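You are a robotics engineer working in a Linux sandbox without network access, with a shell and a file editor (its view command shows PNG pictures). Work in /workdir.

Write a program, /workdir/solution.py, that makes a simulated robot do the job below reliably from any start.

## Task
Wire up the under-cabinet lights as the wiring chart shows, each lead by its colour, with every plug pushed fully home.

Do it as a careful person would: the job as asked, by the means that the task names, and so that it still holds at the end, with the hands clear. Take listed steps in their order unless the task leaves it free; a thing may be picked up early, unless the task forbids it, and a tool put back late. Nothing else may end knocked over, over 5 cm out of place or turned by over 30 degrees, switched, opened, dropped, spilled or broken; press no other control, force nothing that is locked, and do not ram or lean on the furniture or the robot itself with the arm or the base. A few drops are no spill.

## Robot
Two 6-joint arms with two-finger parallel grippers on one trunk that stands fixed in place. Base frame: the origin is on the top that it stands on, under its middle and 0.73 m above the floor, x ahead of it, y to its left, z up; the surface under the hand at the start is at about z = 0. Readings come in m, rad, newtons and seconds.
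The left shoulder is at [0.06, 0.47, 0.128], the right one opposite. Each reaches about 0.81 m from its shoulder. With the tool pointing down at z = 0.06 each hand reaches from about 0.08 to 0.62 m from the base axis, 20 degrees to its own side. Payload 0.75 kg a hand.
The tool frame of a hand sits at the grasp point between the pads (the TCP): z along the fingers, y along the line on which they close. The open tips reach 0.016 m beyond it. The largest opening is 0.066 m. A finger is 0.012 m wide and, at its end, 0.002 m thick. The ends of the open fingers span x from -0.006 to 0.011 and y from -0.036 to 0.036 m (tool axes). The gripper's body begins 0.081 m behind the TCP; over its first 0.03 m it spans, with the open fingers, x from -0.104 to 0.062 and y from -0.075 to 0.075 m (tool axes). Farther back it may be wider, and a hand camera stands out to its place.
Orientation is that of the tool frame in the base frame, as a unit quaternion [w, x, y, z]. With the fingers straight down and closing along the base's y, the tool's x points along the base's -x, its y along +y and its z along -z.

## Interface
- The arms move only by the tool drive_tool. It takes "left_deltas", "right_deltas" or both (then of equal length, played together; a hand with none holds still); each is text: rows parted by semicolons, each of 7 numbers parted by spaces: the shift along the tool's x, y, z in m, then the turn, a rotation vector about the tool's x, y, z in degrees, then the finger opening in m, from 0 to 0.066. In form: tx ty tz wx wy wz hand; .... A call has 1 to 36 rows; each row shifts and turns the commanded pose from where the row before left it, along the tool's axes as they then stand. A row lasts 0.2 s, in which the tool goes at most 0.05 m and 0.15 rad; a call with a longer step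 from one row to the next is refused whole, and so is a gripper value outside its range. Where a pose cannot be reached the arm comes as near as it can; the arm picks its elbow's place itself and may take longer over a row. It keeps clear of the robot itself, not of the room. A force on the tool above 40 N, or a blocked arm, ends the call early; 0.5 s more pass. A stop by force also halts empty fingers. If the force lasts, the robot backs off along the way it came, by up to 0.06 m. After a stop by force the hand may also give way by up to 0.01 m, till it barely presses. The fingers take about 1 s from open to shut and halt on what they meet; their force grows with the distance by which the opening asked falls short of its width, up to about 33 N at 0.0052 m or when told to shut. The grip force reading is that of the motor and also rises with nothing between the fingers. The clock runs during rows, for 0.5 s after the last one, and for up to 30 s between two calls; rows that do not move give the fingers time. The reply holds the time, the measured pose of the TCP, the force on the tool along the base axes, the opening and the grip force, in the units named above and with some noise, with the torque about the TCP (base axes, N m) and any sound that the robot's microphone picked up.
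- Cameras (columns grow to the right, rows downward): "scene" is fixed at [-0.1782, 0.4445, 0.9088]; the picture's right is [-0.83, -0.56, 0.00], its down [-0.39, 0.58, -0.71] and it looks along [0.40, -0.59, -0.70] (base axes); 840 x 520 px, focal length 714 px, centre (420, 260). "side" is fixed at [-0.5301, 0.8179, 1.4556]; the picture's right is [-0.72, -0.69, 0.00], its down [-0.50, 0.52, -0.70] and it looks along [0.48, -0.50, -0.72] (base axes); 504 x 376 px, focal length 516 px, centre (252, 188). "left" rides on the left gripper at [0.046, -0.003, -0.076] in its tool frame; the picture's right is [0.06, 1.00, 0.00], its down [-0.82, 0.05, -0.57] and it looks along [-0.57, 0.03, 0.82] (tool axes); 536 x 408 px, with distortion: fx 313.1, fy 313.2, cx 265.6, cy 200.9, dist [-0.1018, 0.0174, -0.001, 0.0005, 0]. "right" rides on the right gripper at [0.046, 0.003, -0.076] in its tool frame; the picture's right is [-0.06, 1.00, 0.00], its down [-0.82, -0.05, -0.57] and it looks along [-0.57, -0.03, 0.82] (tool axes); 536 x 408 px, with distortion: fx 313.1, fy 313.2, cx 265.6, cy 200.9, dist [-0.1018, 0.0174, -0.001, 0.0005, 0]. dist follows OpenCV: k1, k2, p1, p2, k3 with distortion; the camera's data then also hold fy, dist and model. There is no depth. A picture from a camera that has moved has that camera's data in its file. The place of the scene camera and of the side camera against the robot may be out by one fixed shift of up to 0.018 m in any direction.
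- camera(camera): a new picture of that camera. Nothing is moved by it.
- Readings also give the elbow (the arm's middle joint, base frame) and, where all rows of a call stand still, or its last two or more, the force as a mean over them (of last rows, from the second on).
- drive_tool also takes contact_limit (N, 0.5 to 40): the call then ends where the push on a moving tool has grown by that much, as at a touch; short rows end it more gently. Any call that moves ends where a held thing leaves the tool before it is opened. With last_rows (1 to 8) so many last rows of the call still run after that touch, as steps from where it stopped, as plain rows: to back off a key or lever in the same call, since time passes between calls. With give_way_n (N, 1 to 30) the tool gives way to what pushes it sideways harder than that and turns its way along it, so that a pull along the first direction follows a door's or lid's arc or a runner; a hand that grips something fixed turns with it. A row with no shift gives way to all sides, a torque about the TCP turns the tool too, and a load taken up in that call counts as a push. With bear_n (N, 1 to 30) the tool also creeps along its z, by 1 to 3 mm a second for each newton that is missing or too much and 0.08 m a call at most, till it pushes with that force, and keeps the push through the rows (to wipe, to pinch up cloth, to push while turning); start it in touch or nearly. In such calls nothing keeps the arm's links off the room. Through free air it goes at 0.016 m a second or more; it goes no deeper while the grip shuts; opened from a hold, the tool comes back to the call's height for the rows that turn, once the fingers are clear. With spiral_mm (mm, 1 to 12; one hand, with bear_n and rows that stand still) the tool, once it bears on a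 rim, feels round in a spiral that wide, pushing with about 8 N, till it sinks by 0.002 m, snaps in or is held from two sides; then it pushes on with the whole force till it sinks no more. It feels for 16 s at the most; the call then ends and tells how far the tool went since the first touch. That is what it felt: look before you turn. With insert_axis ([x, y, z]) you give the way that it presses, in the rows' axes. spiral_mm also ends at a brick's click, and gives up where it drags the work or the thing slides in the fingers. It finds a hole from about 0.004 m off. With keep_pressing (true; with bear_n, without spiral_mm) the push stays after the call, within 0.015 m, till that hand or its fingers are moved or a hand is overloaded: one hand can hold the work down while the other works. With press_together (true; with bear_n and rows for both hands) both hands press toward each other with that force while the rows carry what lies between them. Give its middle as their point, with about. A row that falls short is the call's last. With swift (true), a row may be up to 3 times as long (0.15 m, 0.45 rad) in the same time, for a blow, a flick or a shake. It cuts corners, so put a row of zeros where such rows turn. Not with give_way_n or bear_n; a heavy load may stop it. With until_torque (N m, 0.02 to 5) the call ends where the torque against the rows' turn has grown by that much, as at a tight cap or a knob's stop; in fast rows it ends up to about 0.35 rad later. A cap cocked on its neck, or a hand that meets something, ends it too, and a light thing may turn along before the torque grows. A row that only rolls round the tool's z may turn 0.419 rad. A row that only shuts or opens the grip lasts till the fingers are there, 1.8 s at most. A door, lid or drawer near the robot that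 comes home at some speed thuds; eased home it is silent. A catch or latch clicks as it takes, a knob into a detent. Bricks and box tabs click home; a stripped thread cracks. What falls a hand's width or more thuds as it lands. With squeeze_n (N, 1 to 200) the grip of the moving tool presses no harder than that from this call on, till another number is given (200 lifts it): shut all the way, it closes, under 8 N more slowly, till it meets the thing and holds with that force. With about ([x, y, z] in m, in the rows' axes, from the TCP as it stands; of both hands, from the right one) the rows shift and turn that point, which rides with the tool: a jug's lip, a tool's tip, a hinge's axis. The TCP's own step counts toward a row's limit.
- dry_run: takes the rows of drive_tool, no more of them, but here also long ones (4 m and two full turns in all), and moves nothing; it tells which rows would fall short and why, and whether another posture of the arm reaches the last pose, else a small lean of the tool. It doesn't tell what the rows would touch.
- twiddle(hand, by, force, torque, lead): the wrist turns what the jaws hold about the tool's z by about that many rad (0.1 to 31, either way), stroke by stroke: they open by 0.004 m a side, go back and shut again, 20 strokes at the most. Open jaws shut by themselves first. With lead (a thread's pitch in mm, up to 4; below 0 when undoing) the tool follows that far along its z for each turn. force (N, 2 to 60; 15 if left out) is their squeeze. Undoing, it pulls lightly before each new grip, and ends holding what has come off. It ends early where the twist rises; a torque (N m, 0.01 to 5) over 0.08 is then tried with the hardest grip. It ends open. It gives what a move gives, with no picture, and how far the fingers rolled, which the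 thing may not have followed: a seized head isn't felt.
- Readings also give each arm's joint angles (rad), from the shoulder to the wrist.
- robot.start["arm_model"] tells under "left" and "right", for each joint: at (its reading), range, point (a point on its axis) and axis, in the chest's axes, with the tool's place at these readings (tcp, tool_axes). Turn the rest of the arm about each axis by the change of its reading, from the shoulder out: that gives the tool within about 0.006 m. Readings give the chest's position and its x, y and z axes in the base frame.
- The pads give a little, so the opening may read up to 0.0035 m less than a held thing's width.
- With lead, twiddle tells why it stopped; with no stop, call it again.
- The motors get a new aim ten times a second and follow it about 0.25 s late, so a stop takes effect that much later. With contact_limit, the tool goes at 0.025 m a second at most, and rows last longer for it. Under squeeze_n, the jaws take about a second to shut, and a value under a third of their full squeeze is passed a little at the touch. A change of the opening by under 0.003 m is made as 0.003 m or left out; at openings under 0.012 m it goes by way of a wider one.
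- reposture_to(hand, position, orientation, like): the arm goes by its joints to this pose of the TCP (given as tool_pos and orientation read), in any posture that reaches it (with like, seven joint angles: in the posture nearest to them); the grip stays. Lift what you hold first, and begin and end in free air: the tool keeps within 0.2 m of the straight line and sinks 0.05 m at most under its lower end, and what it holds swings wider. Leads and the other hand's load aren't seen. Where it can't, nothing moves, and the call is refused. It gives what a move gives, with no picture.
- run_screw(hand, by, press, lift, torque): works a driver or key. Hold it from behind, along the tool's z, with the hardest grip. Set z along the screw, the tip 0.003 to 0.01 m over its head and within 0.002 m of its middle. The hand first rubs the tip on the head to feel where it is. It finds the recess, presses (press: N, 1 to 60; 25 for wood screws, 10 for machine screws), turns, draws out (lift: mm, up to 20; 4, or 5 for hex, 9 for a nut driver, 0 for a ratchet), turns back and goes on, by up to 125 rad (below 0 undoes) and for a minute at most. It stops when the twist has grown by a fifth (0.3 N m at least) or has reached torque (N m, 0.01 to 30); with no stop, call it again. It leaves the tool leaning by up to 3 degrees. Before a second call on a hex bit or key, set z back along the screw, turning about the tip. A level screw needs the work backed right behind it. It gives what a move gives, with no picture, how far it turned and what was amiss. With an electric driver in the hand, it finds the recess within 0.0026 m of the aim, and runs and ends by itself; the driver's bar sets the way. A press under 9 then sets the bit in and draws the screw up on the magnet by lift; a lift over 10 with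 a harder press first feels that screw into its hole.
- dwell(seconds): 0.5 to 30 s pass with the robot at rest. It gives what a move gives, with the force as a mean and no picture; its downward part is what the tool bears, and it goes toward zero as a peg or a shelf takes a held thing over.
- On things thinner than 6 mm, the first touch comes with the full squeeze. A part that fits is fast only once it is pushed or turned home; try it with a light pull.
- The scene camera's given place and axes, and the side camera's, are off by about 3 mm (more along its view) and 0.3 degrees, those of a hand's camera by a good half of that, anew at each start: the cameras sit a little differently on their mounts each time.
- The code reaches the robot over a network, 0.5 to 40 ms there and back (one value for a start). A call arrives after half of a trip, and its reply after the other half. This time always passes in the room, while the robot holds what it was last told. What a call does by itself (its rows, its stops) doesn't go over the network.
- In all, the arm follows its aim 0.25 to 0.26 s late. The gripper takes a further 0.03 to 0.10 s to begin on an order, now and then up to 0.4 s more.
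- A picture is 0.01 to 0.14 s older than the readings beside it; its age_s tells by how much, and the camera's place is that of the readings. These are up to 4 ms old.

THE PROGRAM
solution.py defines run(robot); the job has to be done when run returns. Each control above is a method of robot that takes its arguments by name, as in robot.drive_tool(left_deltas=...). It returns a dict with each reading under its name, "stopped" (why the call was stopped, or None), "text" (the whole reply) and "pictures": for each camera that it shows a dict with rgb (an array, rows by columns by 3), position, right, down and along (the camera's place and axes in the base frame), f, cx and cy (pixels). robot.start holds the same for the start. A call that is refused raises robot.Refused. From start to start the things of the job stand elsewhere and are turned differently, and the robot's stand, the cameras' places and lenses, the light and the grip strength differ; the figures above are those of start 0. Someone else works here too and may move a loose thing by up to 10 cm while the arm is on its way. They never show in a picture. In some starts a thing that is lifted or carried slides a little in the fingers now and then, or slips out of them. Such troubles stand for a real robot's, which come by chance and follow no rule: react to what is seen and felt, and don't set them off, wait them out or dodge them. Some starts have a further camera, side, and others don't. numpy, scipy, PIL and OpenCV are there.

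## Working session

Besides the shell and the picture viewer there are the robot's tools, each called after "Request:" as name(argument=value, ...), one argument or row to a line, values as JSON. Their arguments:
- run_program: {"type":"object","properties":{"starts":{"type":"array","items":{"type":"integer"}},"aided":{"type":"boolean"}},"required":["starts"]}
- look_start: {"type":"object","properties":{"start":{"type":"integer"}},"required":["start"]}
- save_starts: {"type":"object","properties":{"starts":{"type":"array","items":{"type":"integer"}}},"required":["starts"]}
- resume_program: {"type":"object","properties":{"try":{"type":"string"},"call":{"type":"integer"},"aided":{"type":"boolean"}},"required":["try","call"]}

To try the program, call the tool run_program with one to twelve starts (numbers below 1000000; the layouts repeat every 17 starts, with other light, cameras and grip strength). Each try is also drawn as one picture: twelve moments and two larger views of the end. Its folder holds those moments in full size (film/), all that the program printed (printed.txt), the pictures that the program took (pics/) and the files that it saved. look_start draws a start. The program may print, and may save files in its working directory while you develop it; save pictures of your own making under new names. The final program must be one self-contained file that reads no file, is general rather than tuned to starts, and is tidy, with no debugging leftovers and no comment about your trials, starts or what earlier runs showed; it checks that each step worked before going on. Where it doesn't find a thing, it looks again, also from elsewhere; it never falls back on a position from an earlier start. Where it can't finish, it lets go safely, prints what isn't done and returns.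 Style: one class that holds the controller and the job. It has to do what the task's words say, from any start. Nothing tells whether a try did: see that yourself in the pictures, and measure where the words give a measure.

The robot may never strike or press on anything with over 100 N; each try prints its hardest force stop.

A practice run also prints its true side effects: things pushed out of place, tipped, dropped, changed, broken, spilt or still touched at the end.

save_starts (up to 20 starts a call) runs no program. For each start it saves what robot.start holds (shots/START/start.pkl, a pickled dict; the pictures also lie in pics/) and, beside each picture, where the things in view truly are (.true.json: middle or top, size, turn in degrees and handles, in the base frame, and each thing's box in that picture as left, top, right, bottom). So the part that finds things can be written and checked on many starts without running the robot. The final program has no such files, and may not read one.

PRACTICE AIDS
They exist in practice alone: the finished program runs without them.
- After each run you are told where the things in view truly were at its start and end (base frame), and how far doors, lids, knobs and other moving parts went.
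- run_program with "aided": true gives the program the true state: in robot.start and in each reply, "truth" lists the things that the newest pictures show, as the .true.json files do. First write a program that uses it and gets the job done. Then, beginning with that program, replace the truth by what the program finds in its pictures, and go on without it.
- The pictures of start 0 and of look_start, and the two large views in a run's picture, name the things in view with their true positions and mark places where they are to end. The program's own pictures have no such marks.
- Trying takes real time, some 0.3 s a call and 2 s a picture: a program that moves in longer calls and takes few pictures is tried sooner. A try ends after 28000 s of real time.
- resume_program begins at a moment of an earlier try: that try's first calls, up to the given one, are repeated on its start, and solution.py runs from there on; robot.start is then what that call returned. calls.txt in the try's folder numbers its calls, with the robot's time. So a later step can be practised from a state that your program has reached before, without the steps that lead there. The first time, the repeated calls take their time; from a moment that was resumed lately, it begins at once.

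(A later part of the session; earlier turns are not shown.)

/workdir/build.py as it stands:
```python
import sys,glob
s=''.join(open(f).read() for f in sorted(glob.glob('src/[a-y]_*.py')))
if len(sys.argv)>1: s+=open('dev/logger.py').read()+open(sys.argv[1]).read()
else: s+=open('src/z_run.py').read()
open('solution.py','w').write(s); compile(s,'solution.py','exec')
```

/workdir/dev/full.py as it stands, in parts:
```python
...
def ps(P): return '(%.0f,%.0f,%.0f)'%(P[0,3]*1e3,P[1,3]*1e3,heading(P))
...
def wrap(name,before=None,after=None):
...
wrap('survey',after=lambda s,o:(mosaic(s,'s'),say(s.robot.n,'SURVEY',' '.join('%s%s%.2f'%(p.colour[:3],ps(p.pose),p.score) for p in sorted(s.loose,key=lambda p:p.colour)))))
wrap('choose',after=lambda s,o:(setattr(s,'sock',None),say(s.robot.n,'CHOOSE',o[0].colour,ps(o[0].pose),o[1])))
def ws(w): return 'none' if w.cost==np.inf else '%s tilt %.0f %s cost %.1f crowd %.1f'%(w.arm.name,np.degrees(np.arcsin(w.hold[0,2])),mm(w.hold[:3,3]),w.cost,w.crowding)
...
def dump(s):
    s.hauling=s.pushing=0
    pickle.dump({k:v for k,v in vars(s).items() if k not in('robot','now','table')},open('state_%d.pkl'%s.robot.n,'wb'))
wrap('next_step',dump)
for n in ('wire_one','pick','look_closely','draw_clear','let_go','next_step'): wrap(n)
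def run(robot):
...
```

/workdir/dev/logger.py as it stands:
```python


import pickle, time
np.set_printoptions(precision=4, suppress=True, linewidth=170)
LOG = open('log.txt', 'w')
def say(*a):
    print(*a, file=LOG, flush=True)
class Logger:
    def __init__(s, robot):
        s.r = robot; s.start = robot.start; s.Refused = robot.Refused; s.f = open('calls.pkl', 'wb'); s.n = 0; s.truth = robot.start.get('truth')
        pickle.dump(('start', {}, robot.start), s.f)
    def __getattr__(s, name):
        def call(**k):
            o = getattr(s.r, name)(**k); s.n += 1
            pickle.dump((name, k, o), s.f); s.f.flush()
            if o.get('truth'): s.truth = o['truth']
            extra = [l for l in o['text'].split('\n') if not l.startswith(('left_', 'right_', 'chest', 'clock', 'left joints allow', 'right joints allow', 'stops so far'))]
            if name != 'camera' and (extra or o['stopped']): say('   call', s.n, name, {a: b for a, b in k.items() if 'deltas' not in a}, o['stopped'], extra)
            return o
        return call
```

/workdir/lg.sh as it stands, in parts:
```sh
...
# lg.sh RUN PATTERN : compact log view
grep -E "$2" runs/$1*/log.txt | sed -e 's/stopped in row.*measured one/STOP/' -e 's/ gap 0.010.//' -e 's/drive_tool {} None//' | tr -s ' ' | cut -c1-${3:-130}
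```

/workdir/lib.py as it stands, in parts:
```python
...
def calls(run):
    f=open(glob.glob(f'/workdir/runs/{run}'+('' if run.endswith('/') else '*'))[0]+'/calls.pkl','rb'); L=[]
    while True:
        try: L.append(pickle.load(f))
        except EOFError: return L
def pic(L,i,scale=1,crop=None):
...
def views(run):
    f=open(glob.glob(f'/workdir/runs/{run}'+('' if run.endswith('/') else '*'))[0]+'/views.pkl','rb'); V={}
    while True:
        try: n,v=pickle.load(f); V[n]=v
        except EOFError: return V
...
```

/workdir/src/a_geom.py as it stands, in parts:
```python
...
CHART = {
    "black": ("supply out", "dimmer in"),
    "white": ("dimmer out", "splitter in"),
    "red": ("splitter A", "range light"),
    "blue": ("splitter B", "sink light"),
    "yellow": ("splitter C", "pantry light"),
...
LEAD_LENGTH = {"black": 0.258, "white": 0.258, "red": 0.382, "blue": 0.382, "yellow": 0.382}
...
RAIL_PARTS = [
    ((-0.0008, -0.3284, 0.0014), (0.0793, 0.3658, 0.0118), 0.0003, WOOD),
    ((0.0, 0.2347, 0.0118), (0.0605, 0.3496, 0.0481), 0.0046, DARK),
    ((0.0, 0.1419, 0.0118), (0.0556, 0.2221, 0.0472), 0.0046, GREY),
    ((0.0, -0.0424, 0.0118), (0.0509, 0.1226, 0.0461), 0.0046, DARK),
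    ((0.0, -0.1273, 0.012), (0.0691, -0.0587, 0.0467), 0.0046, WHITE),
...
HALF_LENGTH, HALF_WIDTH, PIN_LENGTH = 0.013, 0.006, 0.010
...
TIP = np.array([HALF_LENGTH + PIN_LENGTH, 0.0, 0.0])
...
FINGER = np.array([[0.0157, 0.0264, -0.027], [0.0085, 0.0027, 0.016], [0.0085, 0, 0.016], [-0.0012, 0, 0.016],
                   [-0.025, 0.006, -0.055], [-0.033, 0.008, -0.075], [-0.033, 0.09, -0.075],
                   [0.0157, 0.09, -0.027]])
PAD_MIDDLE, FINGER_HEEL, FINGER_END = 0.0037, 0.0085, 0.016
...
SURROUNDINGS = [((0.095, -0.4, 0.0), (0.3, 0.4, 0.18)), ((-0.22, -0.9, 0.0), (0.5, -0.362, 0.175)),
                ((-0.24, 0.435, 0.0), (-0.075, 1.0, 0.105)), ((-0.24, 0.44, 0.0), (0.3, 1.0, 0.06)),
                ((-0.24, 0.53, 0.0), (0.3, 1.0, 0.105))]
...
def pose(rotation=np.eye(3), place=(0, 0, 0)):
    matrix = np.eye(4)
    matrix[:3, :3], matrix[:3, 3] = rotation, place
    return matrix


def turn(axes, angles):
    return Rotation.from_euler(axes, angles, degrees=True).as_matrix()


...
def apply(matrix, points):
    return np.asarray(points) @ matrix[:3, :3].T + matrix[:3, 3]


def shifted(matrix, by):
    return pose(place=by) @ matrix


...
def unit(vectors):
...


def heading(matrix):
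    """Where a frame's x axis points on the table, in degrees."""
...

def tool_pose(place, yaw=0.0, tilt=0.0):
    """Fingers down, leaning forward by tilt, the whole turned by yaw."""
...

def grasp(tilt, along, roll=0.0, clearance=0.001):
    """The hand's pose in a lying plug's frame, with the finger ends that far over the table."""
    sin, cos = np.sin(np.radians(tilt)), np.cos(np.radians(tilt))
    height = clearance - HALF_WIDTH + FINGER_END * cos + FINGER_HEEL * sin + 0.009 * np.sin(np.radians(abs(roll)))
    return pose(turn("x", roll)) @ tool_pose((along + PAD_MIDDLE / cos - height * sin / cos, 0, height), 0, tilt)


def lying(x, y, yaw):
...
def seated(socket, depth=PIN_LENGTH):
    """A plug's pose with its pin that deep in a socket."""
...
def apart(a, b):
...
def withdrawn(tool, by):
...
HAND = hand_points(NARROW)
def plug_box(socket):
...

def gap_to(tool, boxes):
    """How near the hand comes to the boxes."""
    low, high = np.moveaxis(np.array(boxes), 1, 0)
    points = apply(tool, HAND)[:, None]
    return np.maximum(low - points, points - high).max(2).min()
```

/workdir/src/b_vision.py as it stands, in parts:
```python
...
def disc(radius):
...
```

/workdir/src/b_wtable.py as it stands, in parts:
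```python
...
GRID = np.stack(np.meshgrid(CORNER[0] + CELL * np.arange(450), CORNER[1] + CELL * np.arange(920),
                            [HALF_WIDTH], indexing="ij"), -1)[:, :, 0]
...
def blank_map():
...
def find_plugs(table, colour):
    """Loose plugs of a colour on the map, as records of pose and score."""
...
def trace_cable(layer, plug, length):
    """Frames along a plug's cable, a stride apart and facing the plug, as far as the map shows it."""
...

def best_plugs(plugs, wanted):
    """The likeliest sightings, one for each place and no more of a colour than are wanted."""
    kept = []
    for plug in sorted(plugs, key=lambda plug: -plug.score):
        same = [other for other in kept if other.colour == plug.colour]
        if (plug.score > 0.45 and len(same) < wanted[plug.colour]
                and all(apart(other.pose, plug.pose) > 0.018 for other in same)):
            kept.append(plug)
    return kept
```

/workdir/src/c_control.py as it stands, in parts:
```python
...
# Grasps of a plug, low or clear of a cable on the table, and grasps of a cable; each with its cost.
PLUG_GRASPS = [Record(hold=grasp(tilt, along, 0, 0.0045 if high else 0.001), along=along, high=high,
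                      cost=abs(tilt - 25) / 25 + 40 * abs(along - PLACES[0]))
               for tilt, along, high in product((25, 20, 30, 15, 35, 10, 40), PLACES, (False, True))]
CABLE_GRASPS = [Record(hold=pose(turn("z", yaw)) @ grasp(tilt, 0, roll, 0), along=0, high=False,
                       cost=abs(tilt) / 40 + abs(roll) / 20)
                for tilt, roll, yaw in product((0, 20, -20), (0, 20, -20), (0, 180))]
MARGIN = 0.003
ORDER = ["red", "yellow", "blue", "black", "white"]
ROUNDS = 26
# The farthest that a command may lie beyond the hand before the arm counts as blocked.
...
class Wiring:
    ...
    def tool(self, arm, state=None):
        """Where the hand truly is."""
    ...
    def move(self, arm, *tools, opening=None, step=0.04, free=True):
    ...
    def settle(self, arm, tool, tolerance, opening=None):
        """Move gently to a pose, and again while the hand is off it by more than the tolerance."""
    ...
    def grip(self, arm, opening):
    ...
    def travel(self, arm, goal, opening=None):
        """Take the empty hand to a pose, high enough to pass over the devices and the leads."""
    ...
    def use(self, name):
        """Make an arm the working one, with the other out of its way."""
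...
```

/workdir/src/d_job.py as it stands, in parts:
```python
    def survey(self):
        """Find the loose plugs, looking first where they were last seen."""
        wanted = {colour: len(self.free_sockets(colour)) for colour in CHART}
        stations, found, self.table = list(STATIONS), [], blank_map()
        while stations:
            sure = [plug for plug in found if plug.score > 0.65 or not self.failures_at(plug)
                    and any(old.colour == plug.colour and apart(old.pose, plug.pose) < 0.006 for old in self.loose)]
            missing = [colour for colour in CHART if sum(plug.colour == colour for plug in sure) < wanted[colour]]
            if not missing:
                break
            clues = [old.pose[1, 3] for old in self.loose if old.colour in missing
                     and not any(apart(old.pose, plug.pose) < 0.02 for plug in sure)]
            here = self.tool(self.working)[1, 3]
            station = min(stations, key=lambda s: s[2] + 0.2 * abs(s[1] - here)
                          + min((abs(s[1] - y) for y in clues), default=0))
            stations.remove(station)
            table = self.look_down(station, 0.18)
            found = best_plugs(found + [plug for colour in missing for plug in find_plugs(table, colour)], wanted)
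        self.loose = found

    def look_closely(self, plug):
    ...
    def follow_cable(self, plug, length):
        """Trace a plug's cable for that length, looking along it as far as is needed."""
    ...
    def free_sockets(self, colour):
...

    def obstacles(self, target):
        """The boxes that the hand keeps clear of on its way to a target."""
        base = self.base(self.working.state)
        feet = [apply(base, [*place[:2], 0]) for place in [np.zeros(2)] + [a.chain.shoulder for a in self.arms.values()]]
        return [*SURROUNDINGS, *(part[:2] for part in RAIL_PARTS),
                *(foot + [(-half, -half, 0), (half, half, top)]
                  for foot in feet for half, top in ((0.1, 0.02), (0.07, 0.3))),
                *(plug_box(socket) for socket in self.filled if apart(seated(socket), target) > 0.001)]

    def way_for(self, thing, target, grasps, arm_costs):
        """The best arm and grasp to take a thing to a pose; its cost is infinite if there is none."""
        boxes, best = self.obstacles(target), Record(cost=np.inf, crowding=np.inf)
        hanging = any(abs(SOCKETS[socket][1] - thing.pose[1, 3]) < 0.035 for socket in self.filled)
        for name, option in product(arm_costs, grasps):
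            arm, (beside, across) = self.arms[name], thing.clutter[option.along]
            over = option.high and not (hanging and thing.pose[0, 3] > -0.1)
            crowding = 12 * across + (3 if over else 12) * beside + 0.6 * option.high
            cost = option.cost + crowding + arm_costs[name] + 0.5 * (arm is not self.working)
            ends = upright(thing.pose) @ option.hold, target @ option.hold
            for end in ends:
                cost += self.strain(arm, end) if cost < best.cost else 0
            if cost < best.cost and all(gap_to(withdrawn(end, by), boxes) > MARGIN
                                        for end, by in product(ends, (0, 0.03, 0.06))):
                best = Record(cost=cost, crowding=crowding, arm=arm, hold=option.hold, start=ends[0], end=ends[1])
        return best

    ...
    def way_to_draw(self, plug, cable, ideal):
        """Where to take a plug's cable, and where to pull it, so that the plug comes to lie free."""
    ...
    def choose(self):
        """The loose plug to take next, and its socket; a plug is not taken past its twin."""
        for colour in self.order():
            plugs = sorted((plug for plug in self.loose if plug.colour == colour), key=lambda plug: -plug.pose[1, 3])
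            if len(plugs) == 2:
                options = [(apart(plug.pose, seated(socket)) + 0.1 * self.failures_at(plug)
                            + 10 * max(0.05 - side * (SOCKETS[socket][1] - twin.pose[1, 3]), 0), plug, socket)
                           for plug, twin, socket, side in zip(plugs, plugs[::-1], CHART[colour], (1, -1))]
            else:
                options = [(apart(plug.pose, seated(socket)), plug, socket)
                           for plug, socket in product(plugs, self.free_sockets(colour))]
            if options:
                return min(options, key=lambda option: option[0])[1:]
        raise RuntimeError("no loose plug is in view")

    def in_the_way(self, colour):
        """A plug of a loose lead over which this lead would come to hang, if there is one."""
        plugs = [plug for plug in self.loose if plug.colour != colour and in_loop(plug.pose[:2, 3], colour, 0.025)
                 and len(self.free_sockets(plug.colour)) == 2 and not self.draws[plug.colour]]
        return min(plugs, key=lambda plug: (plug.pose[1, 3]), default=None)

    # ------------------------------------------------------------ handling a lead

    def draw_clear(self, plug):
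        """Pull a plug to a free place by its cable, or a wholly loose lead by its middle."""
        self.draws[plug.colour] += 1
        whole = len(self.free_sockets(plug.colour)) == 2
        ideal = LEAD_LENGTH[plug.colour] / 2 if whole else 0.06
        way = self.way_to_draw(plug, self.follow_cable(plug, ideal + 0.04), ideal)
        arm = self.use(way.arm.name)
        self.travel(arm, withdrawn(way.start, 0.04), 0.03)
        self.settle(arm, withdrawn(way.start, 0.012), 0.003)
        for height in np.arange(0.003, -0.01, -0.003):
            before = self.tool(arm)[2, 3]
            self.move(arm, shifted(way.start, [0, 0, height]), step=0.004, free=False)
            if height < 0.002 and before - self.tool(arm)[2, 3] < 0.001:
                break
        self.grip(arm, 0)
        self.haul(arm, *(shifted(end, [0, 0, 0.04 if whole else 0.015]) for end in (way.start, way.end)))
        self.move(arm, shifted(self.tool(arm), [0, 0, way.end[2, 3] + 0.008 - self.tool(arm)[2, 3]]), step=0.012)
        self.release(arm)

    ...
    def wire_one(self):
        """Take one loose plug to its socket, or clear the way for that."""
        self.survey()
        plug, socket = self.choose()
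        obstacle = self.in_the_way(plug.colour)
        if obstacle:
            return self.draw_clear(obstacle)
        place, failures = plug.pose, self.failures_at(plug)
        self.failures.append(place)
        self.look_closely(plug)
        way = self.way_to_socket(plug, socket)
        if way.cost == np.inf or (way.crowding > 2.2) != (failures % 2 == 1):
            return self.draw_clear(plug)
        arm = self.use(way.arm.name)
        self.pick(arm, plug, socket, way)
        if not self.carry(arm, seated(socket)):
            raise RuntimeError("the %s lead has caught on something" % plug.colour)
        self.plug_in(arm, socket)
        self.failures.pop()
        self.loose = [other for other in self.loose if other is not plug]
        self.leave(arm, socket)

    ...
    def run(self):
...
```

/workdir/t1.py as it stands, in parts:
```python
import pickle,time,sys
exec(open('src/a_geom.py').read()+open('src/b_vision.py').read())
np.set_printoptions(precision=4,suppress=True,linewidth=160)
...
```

View /workdir/v/s.png

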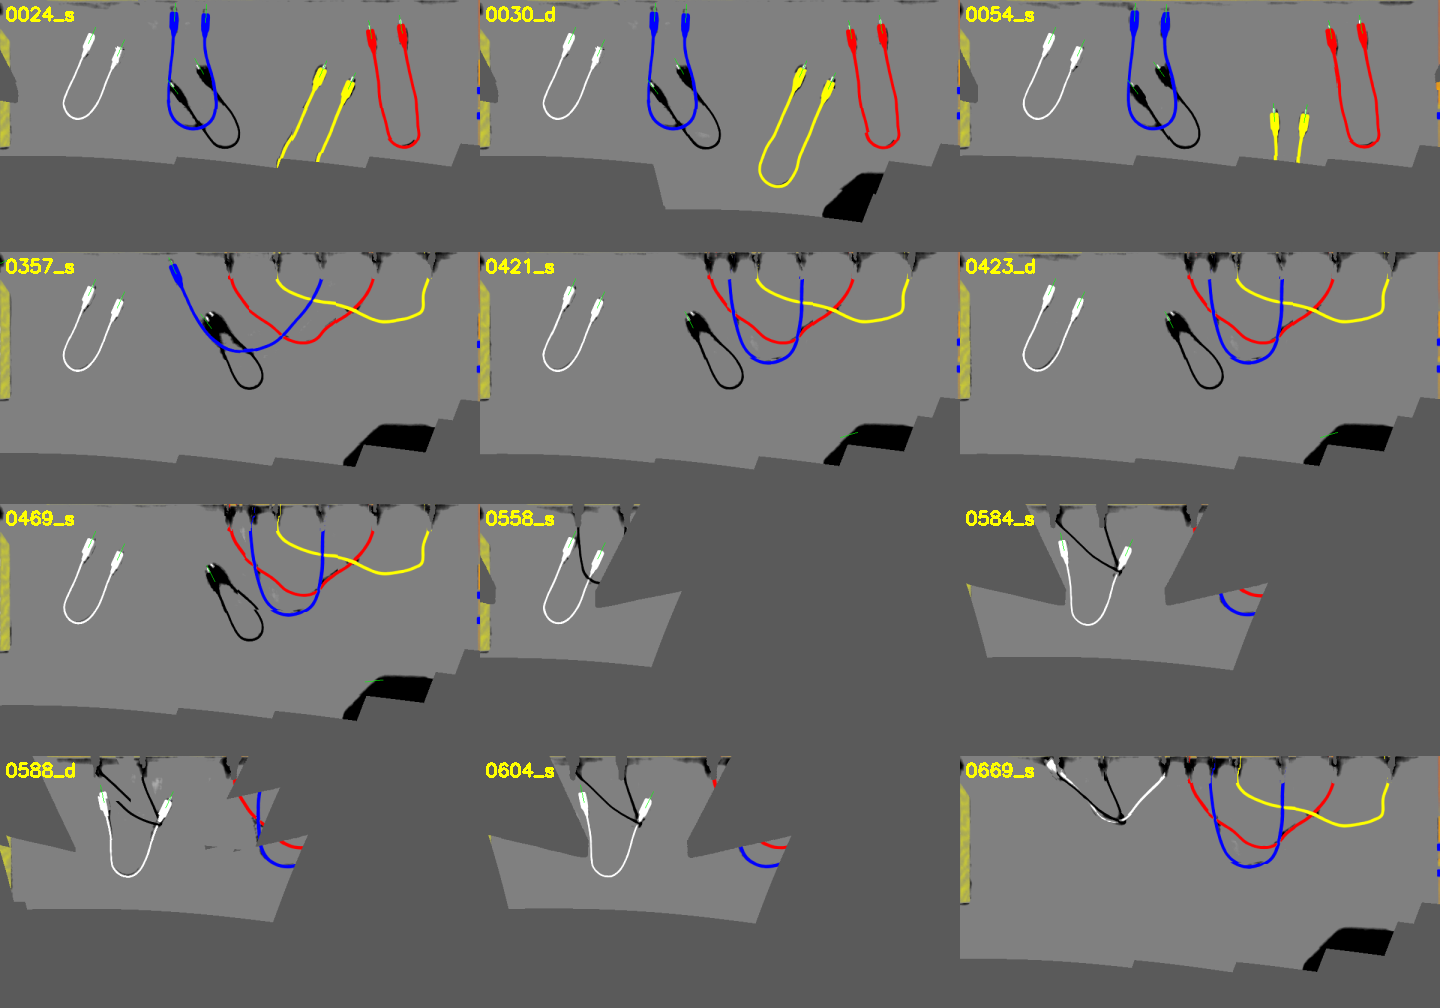

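```bash
cd /workdir && cp -r src src_v3 && python3 - <<'EOF'
import re
def sub(f,a,b,n=1):
    s=open(f).read(); assert s.count(a)>=1,(f,a); open(f,'w').write(s.replace(a,b,n))
sub('src/a_geom.py','''def grasp(tilt, along, roll=0.0, clearance=0.001):''','''def grasp(tilt, along, clearance):''')
sub('src/a_geom.py','''    height = clearance - HALF_WIDTH + FINGER_END * cos + FINGER_HEEL * sin + 0.009 * np.sin(np.radians(abs(roll)))
    return pose(turn("x", roll)) @ tool_pose((along + PAD_MIDDLE / cos - height * sin / cos, 0, height), 0, tilt)''',
'''    height = clearance - HALF_WIDTH + FINGER_END * cos + max(FINGER_HEEL * sin, FINGER[3, 0] * sin)
    return tool_pose((along + PAD_MIDDLE / cos - height * sin / cos, 0, height), 0, tilt)''')
sub('src/c_control.py','grasp(tilt, along, 0, 0.0045 if high else 0.001)','grasp(tilt, along, 0.0045 if high else 0.001)')
sub('src/c_control.py','''CABLE_GRASPS = [Record(hold=pose(turn("z", yaw)) @ grasp(tilt, 0, roll, 0), along=0, high=False,
                       cost=abs(tilt) / 40 + abs(roll) / 20)
                for tilt, roll, yaw in product((0, 20, -20), (0, 20, -20), (0, 180))]''',
'''CABLE_GRASPS = [Record(hold=pose(turn("z", flip + skew)) @ grasp(tilt, 0, 0), along=0, high=False,
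                       cost=abs(tilt) / 30 + abs(skew) / 40)
                for tilt, skew, flip in product((0, 15, -15, 30), (0, 25, -25), (0, 180))]''')
sub('src/c_control.py','ROUNDS = 26','ROUNDS = 32')
sub('src/d_job.py','''        self.draws[plug.colour] += 1
        whole = len(self.free_sockets(plug.colour)) == 2
        ideal = LEAD_LENGTH[plug.colour] / 2 if whole else 0.06
        way = self.way_to_draw(plug, self.follow_cable(plug, ideal + 0.04), ideal)
        arm = self.use(way.arm.name)
        self.travel(arm, withdrawn(way.start, 0.04), 0.03)
        self.settle(arm, withdrawn(way.start, 0.012), 0.003)
        for height in np.arange(0.003, -0.01, -0.003):
            before = self.tool(arm)[2, 3]
            self.move(arm, shifted(way.start, [0, 0, height]), step=0.004, free=False)
            if height < 0.002 and before - self.tool(arm)[2, 3] < 0.001:
                break
        self.grip(arm, 0)
''','''        self.draws[plug.colour] += 1
        whole = len(self.free_sockets(plug.colour)) == 2
        ideal = LEAD_LENGTH[plug.colour] / 2 if whole else 0.06
        way = self.way_to_draw(plug, self.follow_cable(plug, ideal + 0.04), ideal)
        arm = self.use(way.arm.name)
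        self.pinch_cable(arm, way.start)
        self.draws[plug.colour] += 1
''')
sub('src/d_job.py','''    def draw_clear(self, plug):''','''    def pinch_cable(self, arm, tool):
        """Feel down to the table astride a cable, and shut the fingers on it."""
        self.travel(arm, withdrawn(tool, 0.04), 0.03)
        for deepest in (-0.005, -0.009):
            self.settle(arm, shifted(tool, [0, 0, 0.012]), 0.003, 0.03)
            self.move(arm, shifted(tool, [0, 0, 0.006]), step=0.003)
            free = arm.force[2]
            for height in np.arange(0.003, deepest, -0.0015):
                self.move(arm, shifted(tool, [0, 0, height]), free=False)
                if arm.force[2] > free + 6:
                    break
            self.grip(arm, 0)
            if arm.gap > 0.0008:
                return
            self.grip(arm, 0.03)
        self.move(arm, withdrawn(tool, 0.04))
        raise RuntimeError("the fingers have missed the cable")

    def draw_clear(self, plug):''')
sub('src/d_job.py','and not self.draws[plug.colour]]','and self.draws[plug.colour] < 2]')
# obstacles split
sub('src/d_job.py','''    def obstacles(self, target):
        """The boxes that the hand keeps clear of on its way to a target."""
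        base = self.base(self.working.state)
        feet = [apply(base, [*place[:2], 0]) for place in [np.zeros(2)] + [a.chain.shoulder for a in self.arms.values()]]
        return [*SURROUNDINGS, *(part[:2] for part in RAIL_PARTS),
                *(foot + [(-half, -half, 0), (half, half, top)]
                  for foot in feet for half, top in ((0.1, 0.02), (0.07, 0.3))),
                *(plug_box(socket) for socket in self.filled if apart(seated(socket), target) > 0.001)]
''','''    def fixtures(self):
        """The boxes of what stands round the leads, the robot's own feet included."""
        places = [np.zeros(2)] + [arm.chain.shoulder[:2] for arm in self.arms.values()]
        feet = [apply(self.base(self.working.state), [*place, 0]) for place in places]
        return [*SURROUNDINGS, *(part[:2] for part in RAIL_PARTS),
                *(foot + [(-half, -half, 0), (half, half, top)]
                  for foot in feet for half, top in ((0.1, 0.02), (0.07, 0.3)))]
''')
sub('src/d_job.py','''        boxes, best = self.obstacles(target), Record(cost=np.inf, crowding=np.inf)
''','''        boxes = self.fixtures() + [plug_box(socket) for socket in self.filled if apart(seated(socket), target) > 0.001]
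        best = Record(cost=np.inf, crowding=np.inf)
''')
sub('src/a_geom.py','''def gap_to(tool, boxes):
    """How near the hand comes to the boxes."""
    low, high = np.moveaxis(np.array(boxes), 1, 0)
    points = apply(tool, HAND)[:, None]
    return np.maximum(low - points, points - high).max(2).min()''','''def gap_to(points, boxes):
    """How near the points come to the boxes."""
    low, high = np.moveaxis(np.array(boxes), 1, 0)
    return np.maximum(low - points[:, None], points[:, None] - high).max(2).min()''')
sub('src/d_job.py','all(gap_to(withdrawn(end, by), boxes) > MARGIN','all(gap_to(apply(withdrawn(end, by), HAND), boxes) > MARGIN')
sub('src/d_job.py','''            found = best_plugs(found + [plug for colour in missing for plug in find_plugs(table, colour)], wanted)
''','''            found = best_plugs(found + [plug for colour in missing for plug in find_plugs(table, colour)
                                        if gap_to(plug.pose[None, :3, 3], self.fixtures()) > MARGIN], wanted)
''')
# hidden plugs
sub('src/b_wtable.py','''def best_plugs(''','''def cable_end(layer, twin, length):
    """Where a hidden plug must lie: just beyond the point of its cable that is farthest from its twin."""
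    distance = np.linalg.norm(GRID[..., :2] - twin[:2, 3], axis=-1)
    thin = cv2.morphologyEx(layer, cv2.MORPH_TOPHAT, disc(5))
    cable = (cv2.blur(thin, (3, 3)) > 0.5) & (distance < length) & (GRID[..., 0] < -0.035)
    pieces, _ = ndimage.label(cv2.dilate(cable.astype(np.uint8), disc(6)))
    cable &= np.bincount(pieces[cable], minlength=pieces.max() + 1)[pieces] > 150
    if not cable.any():
        return None
    points = GRID[cable, :2]
    end = points[distance[cable].argmax()]
    outward = unit(end - points[np.linalg.norm(points - end, axis=1) < 0.02].mean(0))
    return lying(*(end + TIP[0] * outward), np.degrees(np.arctan2(outward[1], outward[0])))


def best_plugs(''')
sub('src/d_job.py','''            if options:
                return min(options, key=lambda option: option[0])[1:]
        raise RuntimeError("no loose plug is in view")
''','''            if options:
                return min(options, key=lambda option: option[0])[1:]
        return None, None

    def hidden_plug(self):
        """A loose plug that is out of sight, placed by its cable."""
        for colour in sorted(CHART, key=self.draws.get):
            twins = [seated(socket) for socket in CHART[colour] if socket in self.filled]
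            if len(twins) < 2:
                end = cable_end(self.table.leads[colour], (twins or [lying(-0.2, 0, 0)])[0], 0.5 - 0.2 * len(twins))
                if end is not None:
                    return Record(colour=colour, pose=end)
        raise RuntimeError("no loose plug is in view")
''')
sub('src/d_job.py','''        obstacle = self.in_the_way(plug.colour)
''','''        obstacle = self.in_the_way(plug.colour) if plug else self.hidden_plug()
''')
sub('dev/full.py',"say(s.robot.n,'CHOOSE',o[0].colour,ps(o[0].pose),o[1])","o[0] and say(s.robot.n,'CHOOSE',o[0].colour,ps(o[0].pose),o[1])")
sub('dev/full.py',"for n in ('wire_one',","wrap('hidden_plug',after=lambda s,o:say(s.robot.n,'HIDDEN',o.colour,ps(o.pose)))\nfor n in ('pinch_cable','wire_one',")
sub('dev/logger.py',"s.f = open('calls.pkl', 'wb')","s.f = open('calls_000.pkl', 'wb')")
sub('dev/logger.py',"            pickle.dump((name, k, o), s.f)","            if s.n%80==0: s.f = open('calls_%03d.pkl'%(s.n//80), 'wb')\n            pickle.dump((name, k, o), s.f)")
sub('lib.py','''    f=open(glob.glob(f'/workdir/runs/{run}'+('' if run.endswith('/') else '*'))[0]+'/calls.pkl','rb'); L=[]
    while True:
        try: L.append(pickle.load(f))
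        except EOFError: return L''','''    L=[]
    for n in sorted(glob.glob(f'/workdir/runs/{run}/calls_*.pkl')):
        f=open(n,'rb')
        while True:
            try: L.append(pickle.load(f))
            except EOFError: break
    return L''')
sub('lib.py','''f=open(glob.glob(f'/workdir/runs/{run}'+('' if run.endswith('/') else '*'))[0]+'/views.pkl','rb')''','''f=open(f'/workdir/runs/{run}/views.pkl','rb')''')
EOF
sed -i 's#runs/$1\*/log.txt#runs/$1/log.txt#' lg.sh rg.sh
cat > maps.py <<'EOF'
# maps.py RUN [first last [scale]] : sheet of the survey maps
import cv2,numpy as np,glob,sys
a,b=(int(sys.argv[2]),int(sys.argv[3])) if len(sys.argv)>3 else (0,9999); sc=float(sys.argv[4]) if len(sys.argv)>4 else .5
fs=[f for f in sorted(glob.glob(f'runs/{sys.argv[1]}/map_*')) if a<=int(f.split('_')[-2])<=b]; ims=[]
for f in fs:
    im=cv2.resize(cv2.imread(f)[:380,40:870],None,fx=sc,fy=sc,interpolation=cv2.INTER_AREA); cv2.putText(im,f[-10:-4],(5,20),0,.5,(0,255,255),1); ims.append(im)
c=min(len(ims),max(1,int(1300/ims[0].shape[1])))
while len(ims)%c: ims.append(0*ims[0])
cv2.imwrite('v/s.png',np.vstack([np.hstack(ims[i:i+c]) for i in range(0,len(ims),c)]))
EOF
cat > t36.py <<'EOF'
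from lib import *
# offline: draw planning and hidden plug from a saved map picture + state
def load(run,n,m):
    w=Wiring.__new__(Wiring); vars(w).update(pickle.load(open(f'runs/{run}/state_{n}.pkl','rb')))
    im=cv2.imread(f'runs/{run}/map_{m}.png')[::-1,::-1].astype(np.float32); t=blank_map()
    for c,rgb in dict(red=(0,0,255),blue=(255,0,0),yellow=(0,255,255),white=(255,255,255),black=(0,0,0)).items():
        t.leads[c]=(np.abs(im-rgb).max(2)<60).astype(np.float32)
    t.taken=np.minimum(sum(t.leads.values()),1); w.table=t; return w
def ws(w): return '%s tilt %.0f cost %.1f crowd %.1f'%(w.arm.name,np.degrees(np.arcsin(w.hold[0,2])),w.cost,w.crowding),w.start[:3,3],w.end[:3,3]
ns=sorted(int(f.split('_')[-1][:-4]) for f in glob.glob('runs/009_start1/state_*')); print(ns)
w=load('009_start1',min(n for n in ns if n>423),'0423_d'); p=[p for p in w.loose if p.colour=='white'][0]
t=time.time(); c=trace_cable(w.table.leads['white'],p.pose,.17); print(ws(w.way_to_draw(p,c,.129)),time.time()-t)
w=load('009_start1',669,'0669_s'); p=w.hidden_plug(); print(p.colour,p.pose[:2,3],heading(p.pose))
t=time.time(); c=trace_cable(w.table.leads['white'],p.pose,.1); print(len(c),ws(w.way_to_draw(p,c,.06)),time.time()-t)
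EOF
python3 t36.py
```

```text
[6, 44, 93, 158, 221, 237, 287, 327, 391, 439, 507, 556, 575, 602, 639, 669, 699, 729, 759, 789, 819, 849, 879, 909, 939, 969]
('left tilt 14 cost 1.6 crowd 0.0', array([-0.1887,  0.3243,  0.0158]), array([-0.3146,  0.3196,  0.0158])) 1.5303635597229004
white [-0.1221  0.1872] 127.72283765904398
20 ('right tilt 0 cost 0.0 crowd 0.0', array([-0.0909,  0.1521,  0.016 ]), array([-0.1834,  0.1051,  0.016 ])) 0.02228403091430664
```

```bash
cd /workdir && sed -i 's/\[pieces\] > 150/[pieces] > 70/' src/b_wtable.py && python3 t36.py | tail -2 && python3 build.py dev/full.py
```

```text
white [-0.0677  0.2373] 45.00000000000041
11 ('right tilt 0 cost 4.2 crowd 4.2', array([-0.0901,  0.2154,  0.016 ]), array([-0.1822,  0.1395,  0.016 ])) 0.024461746215820312
```

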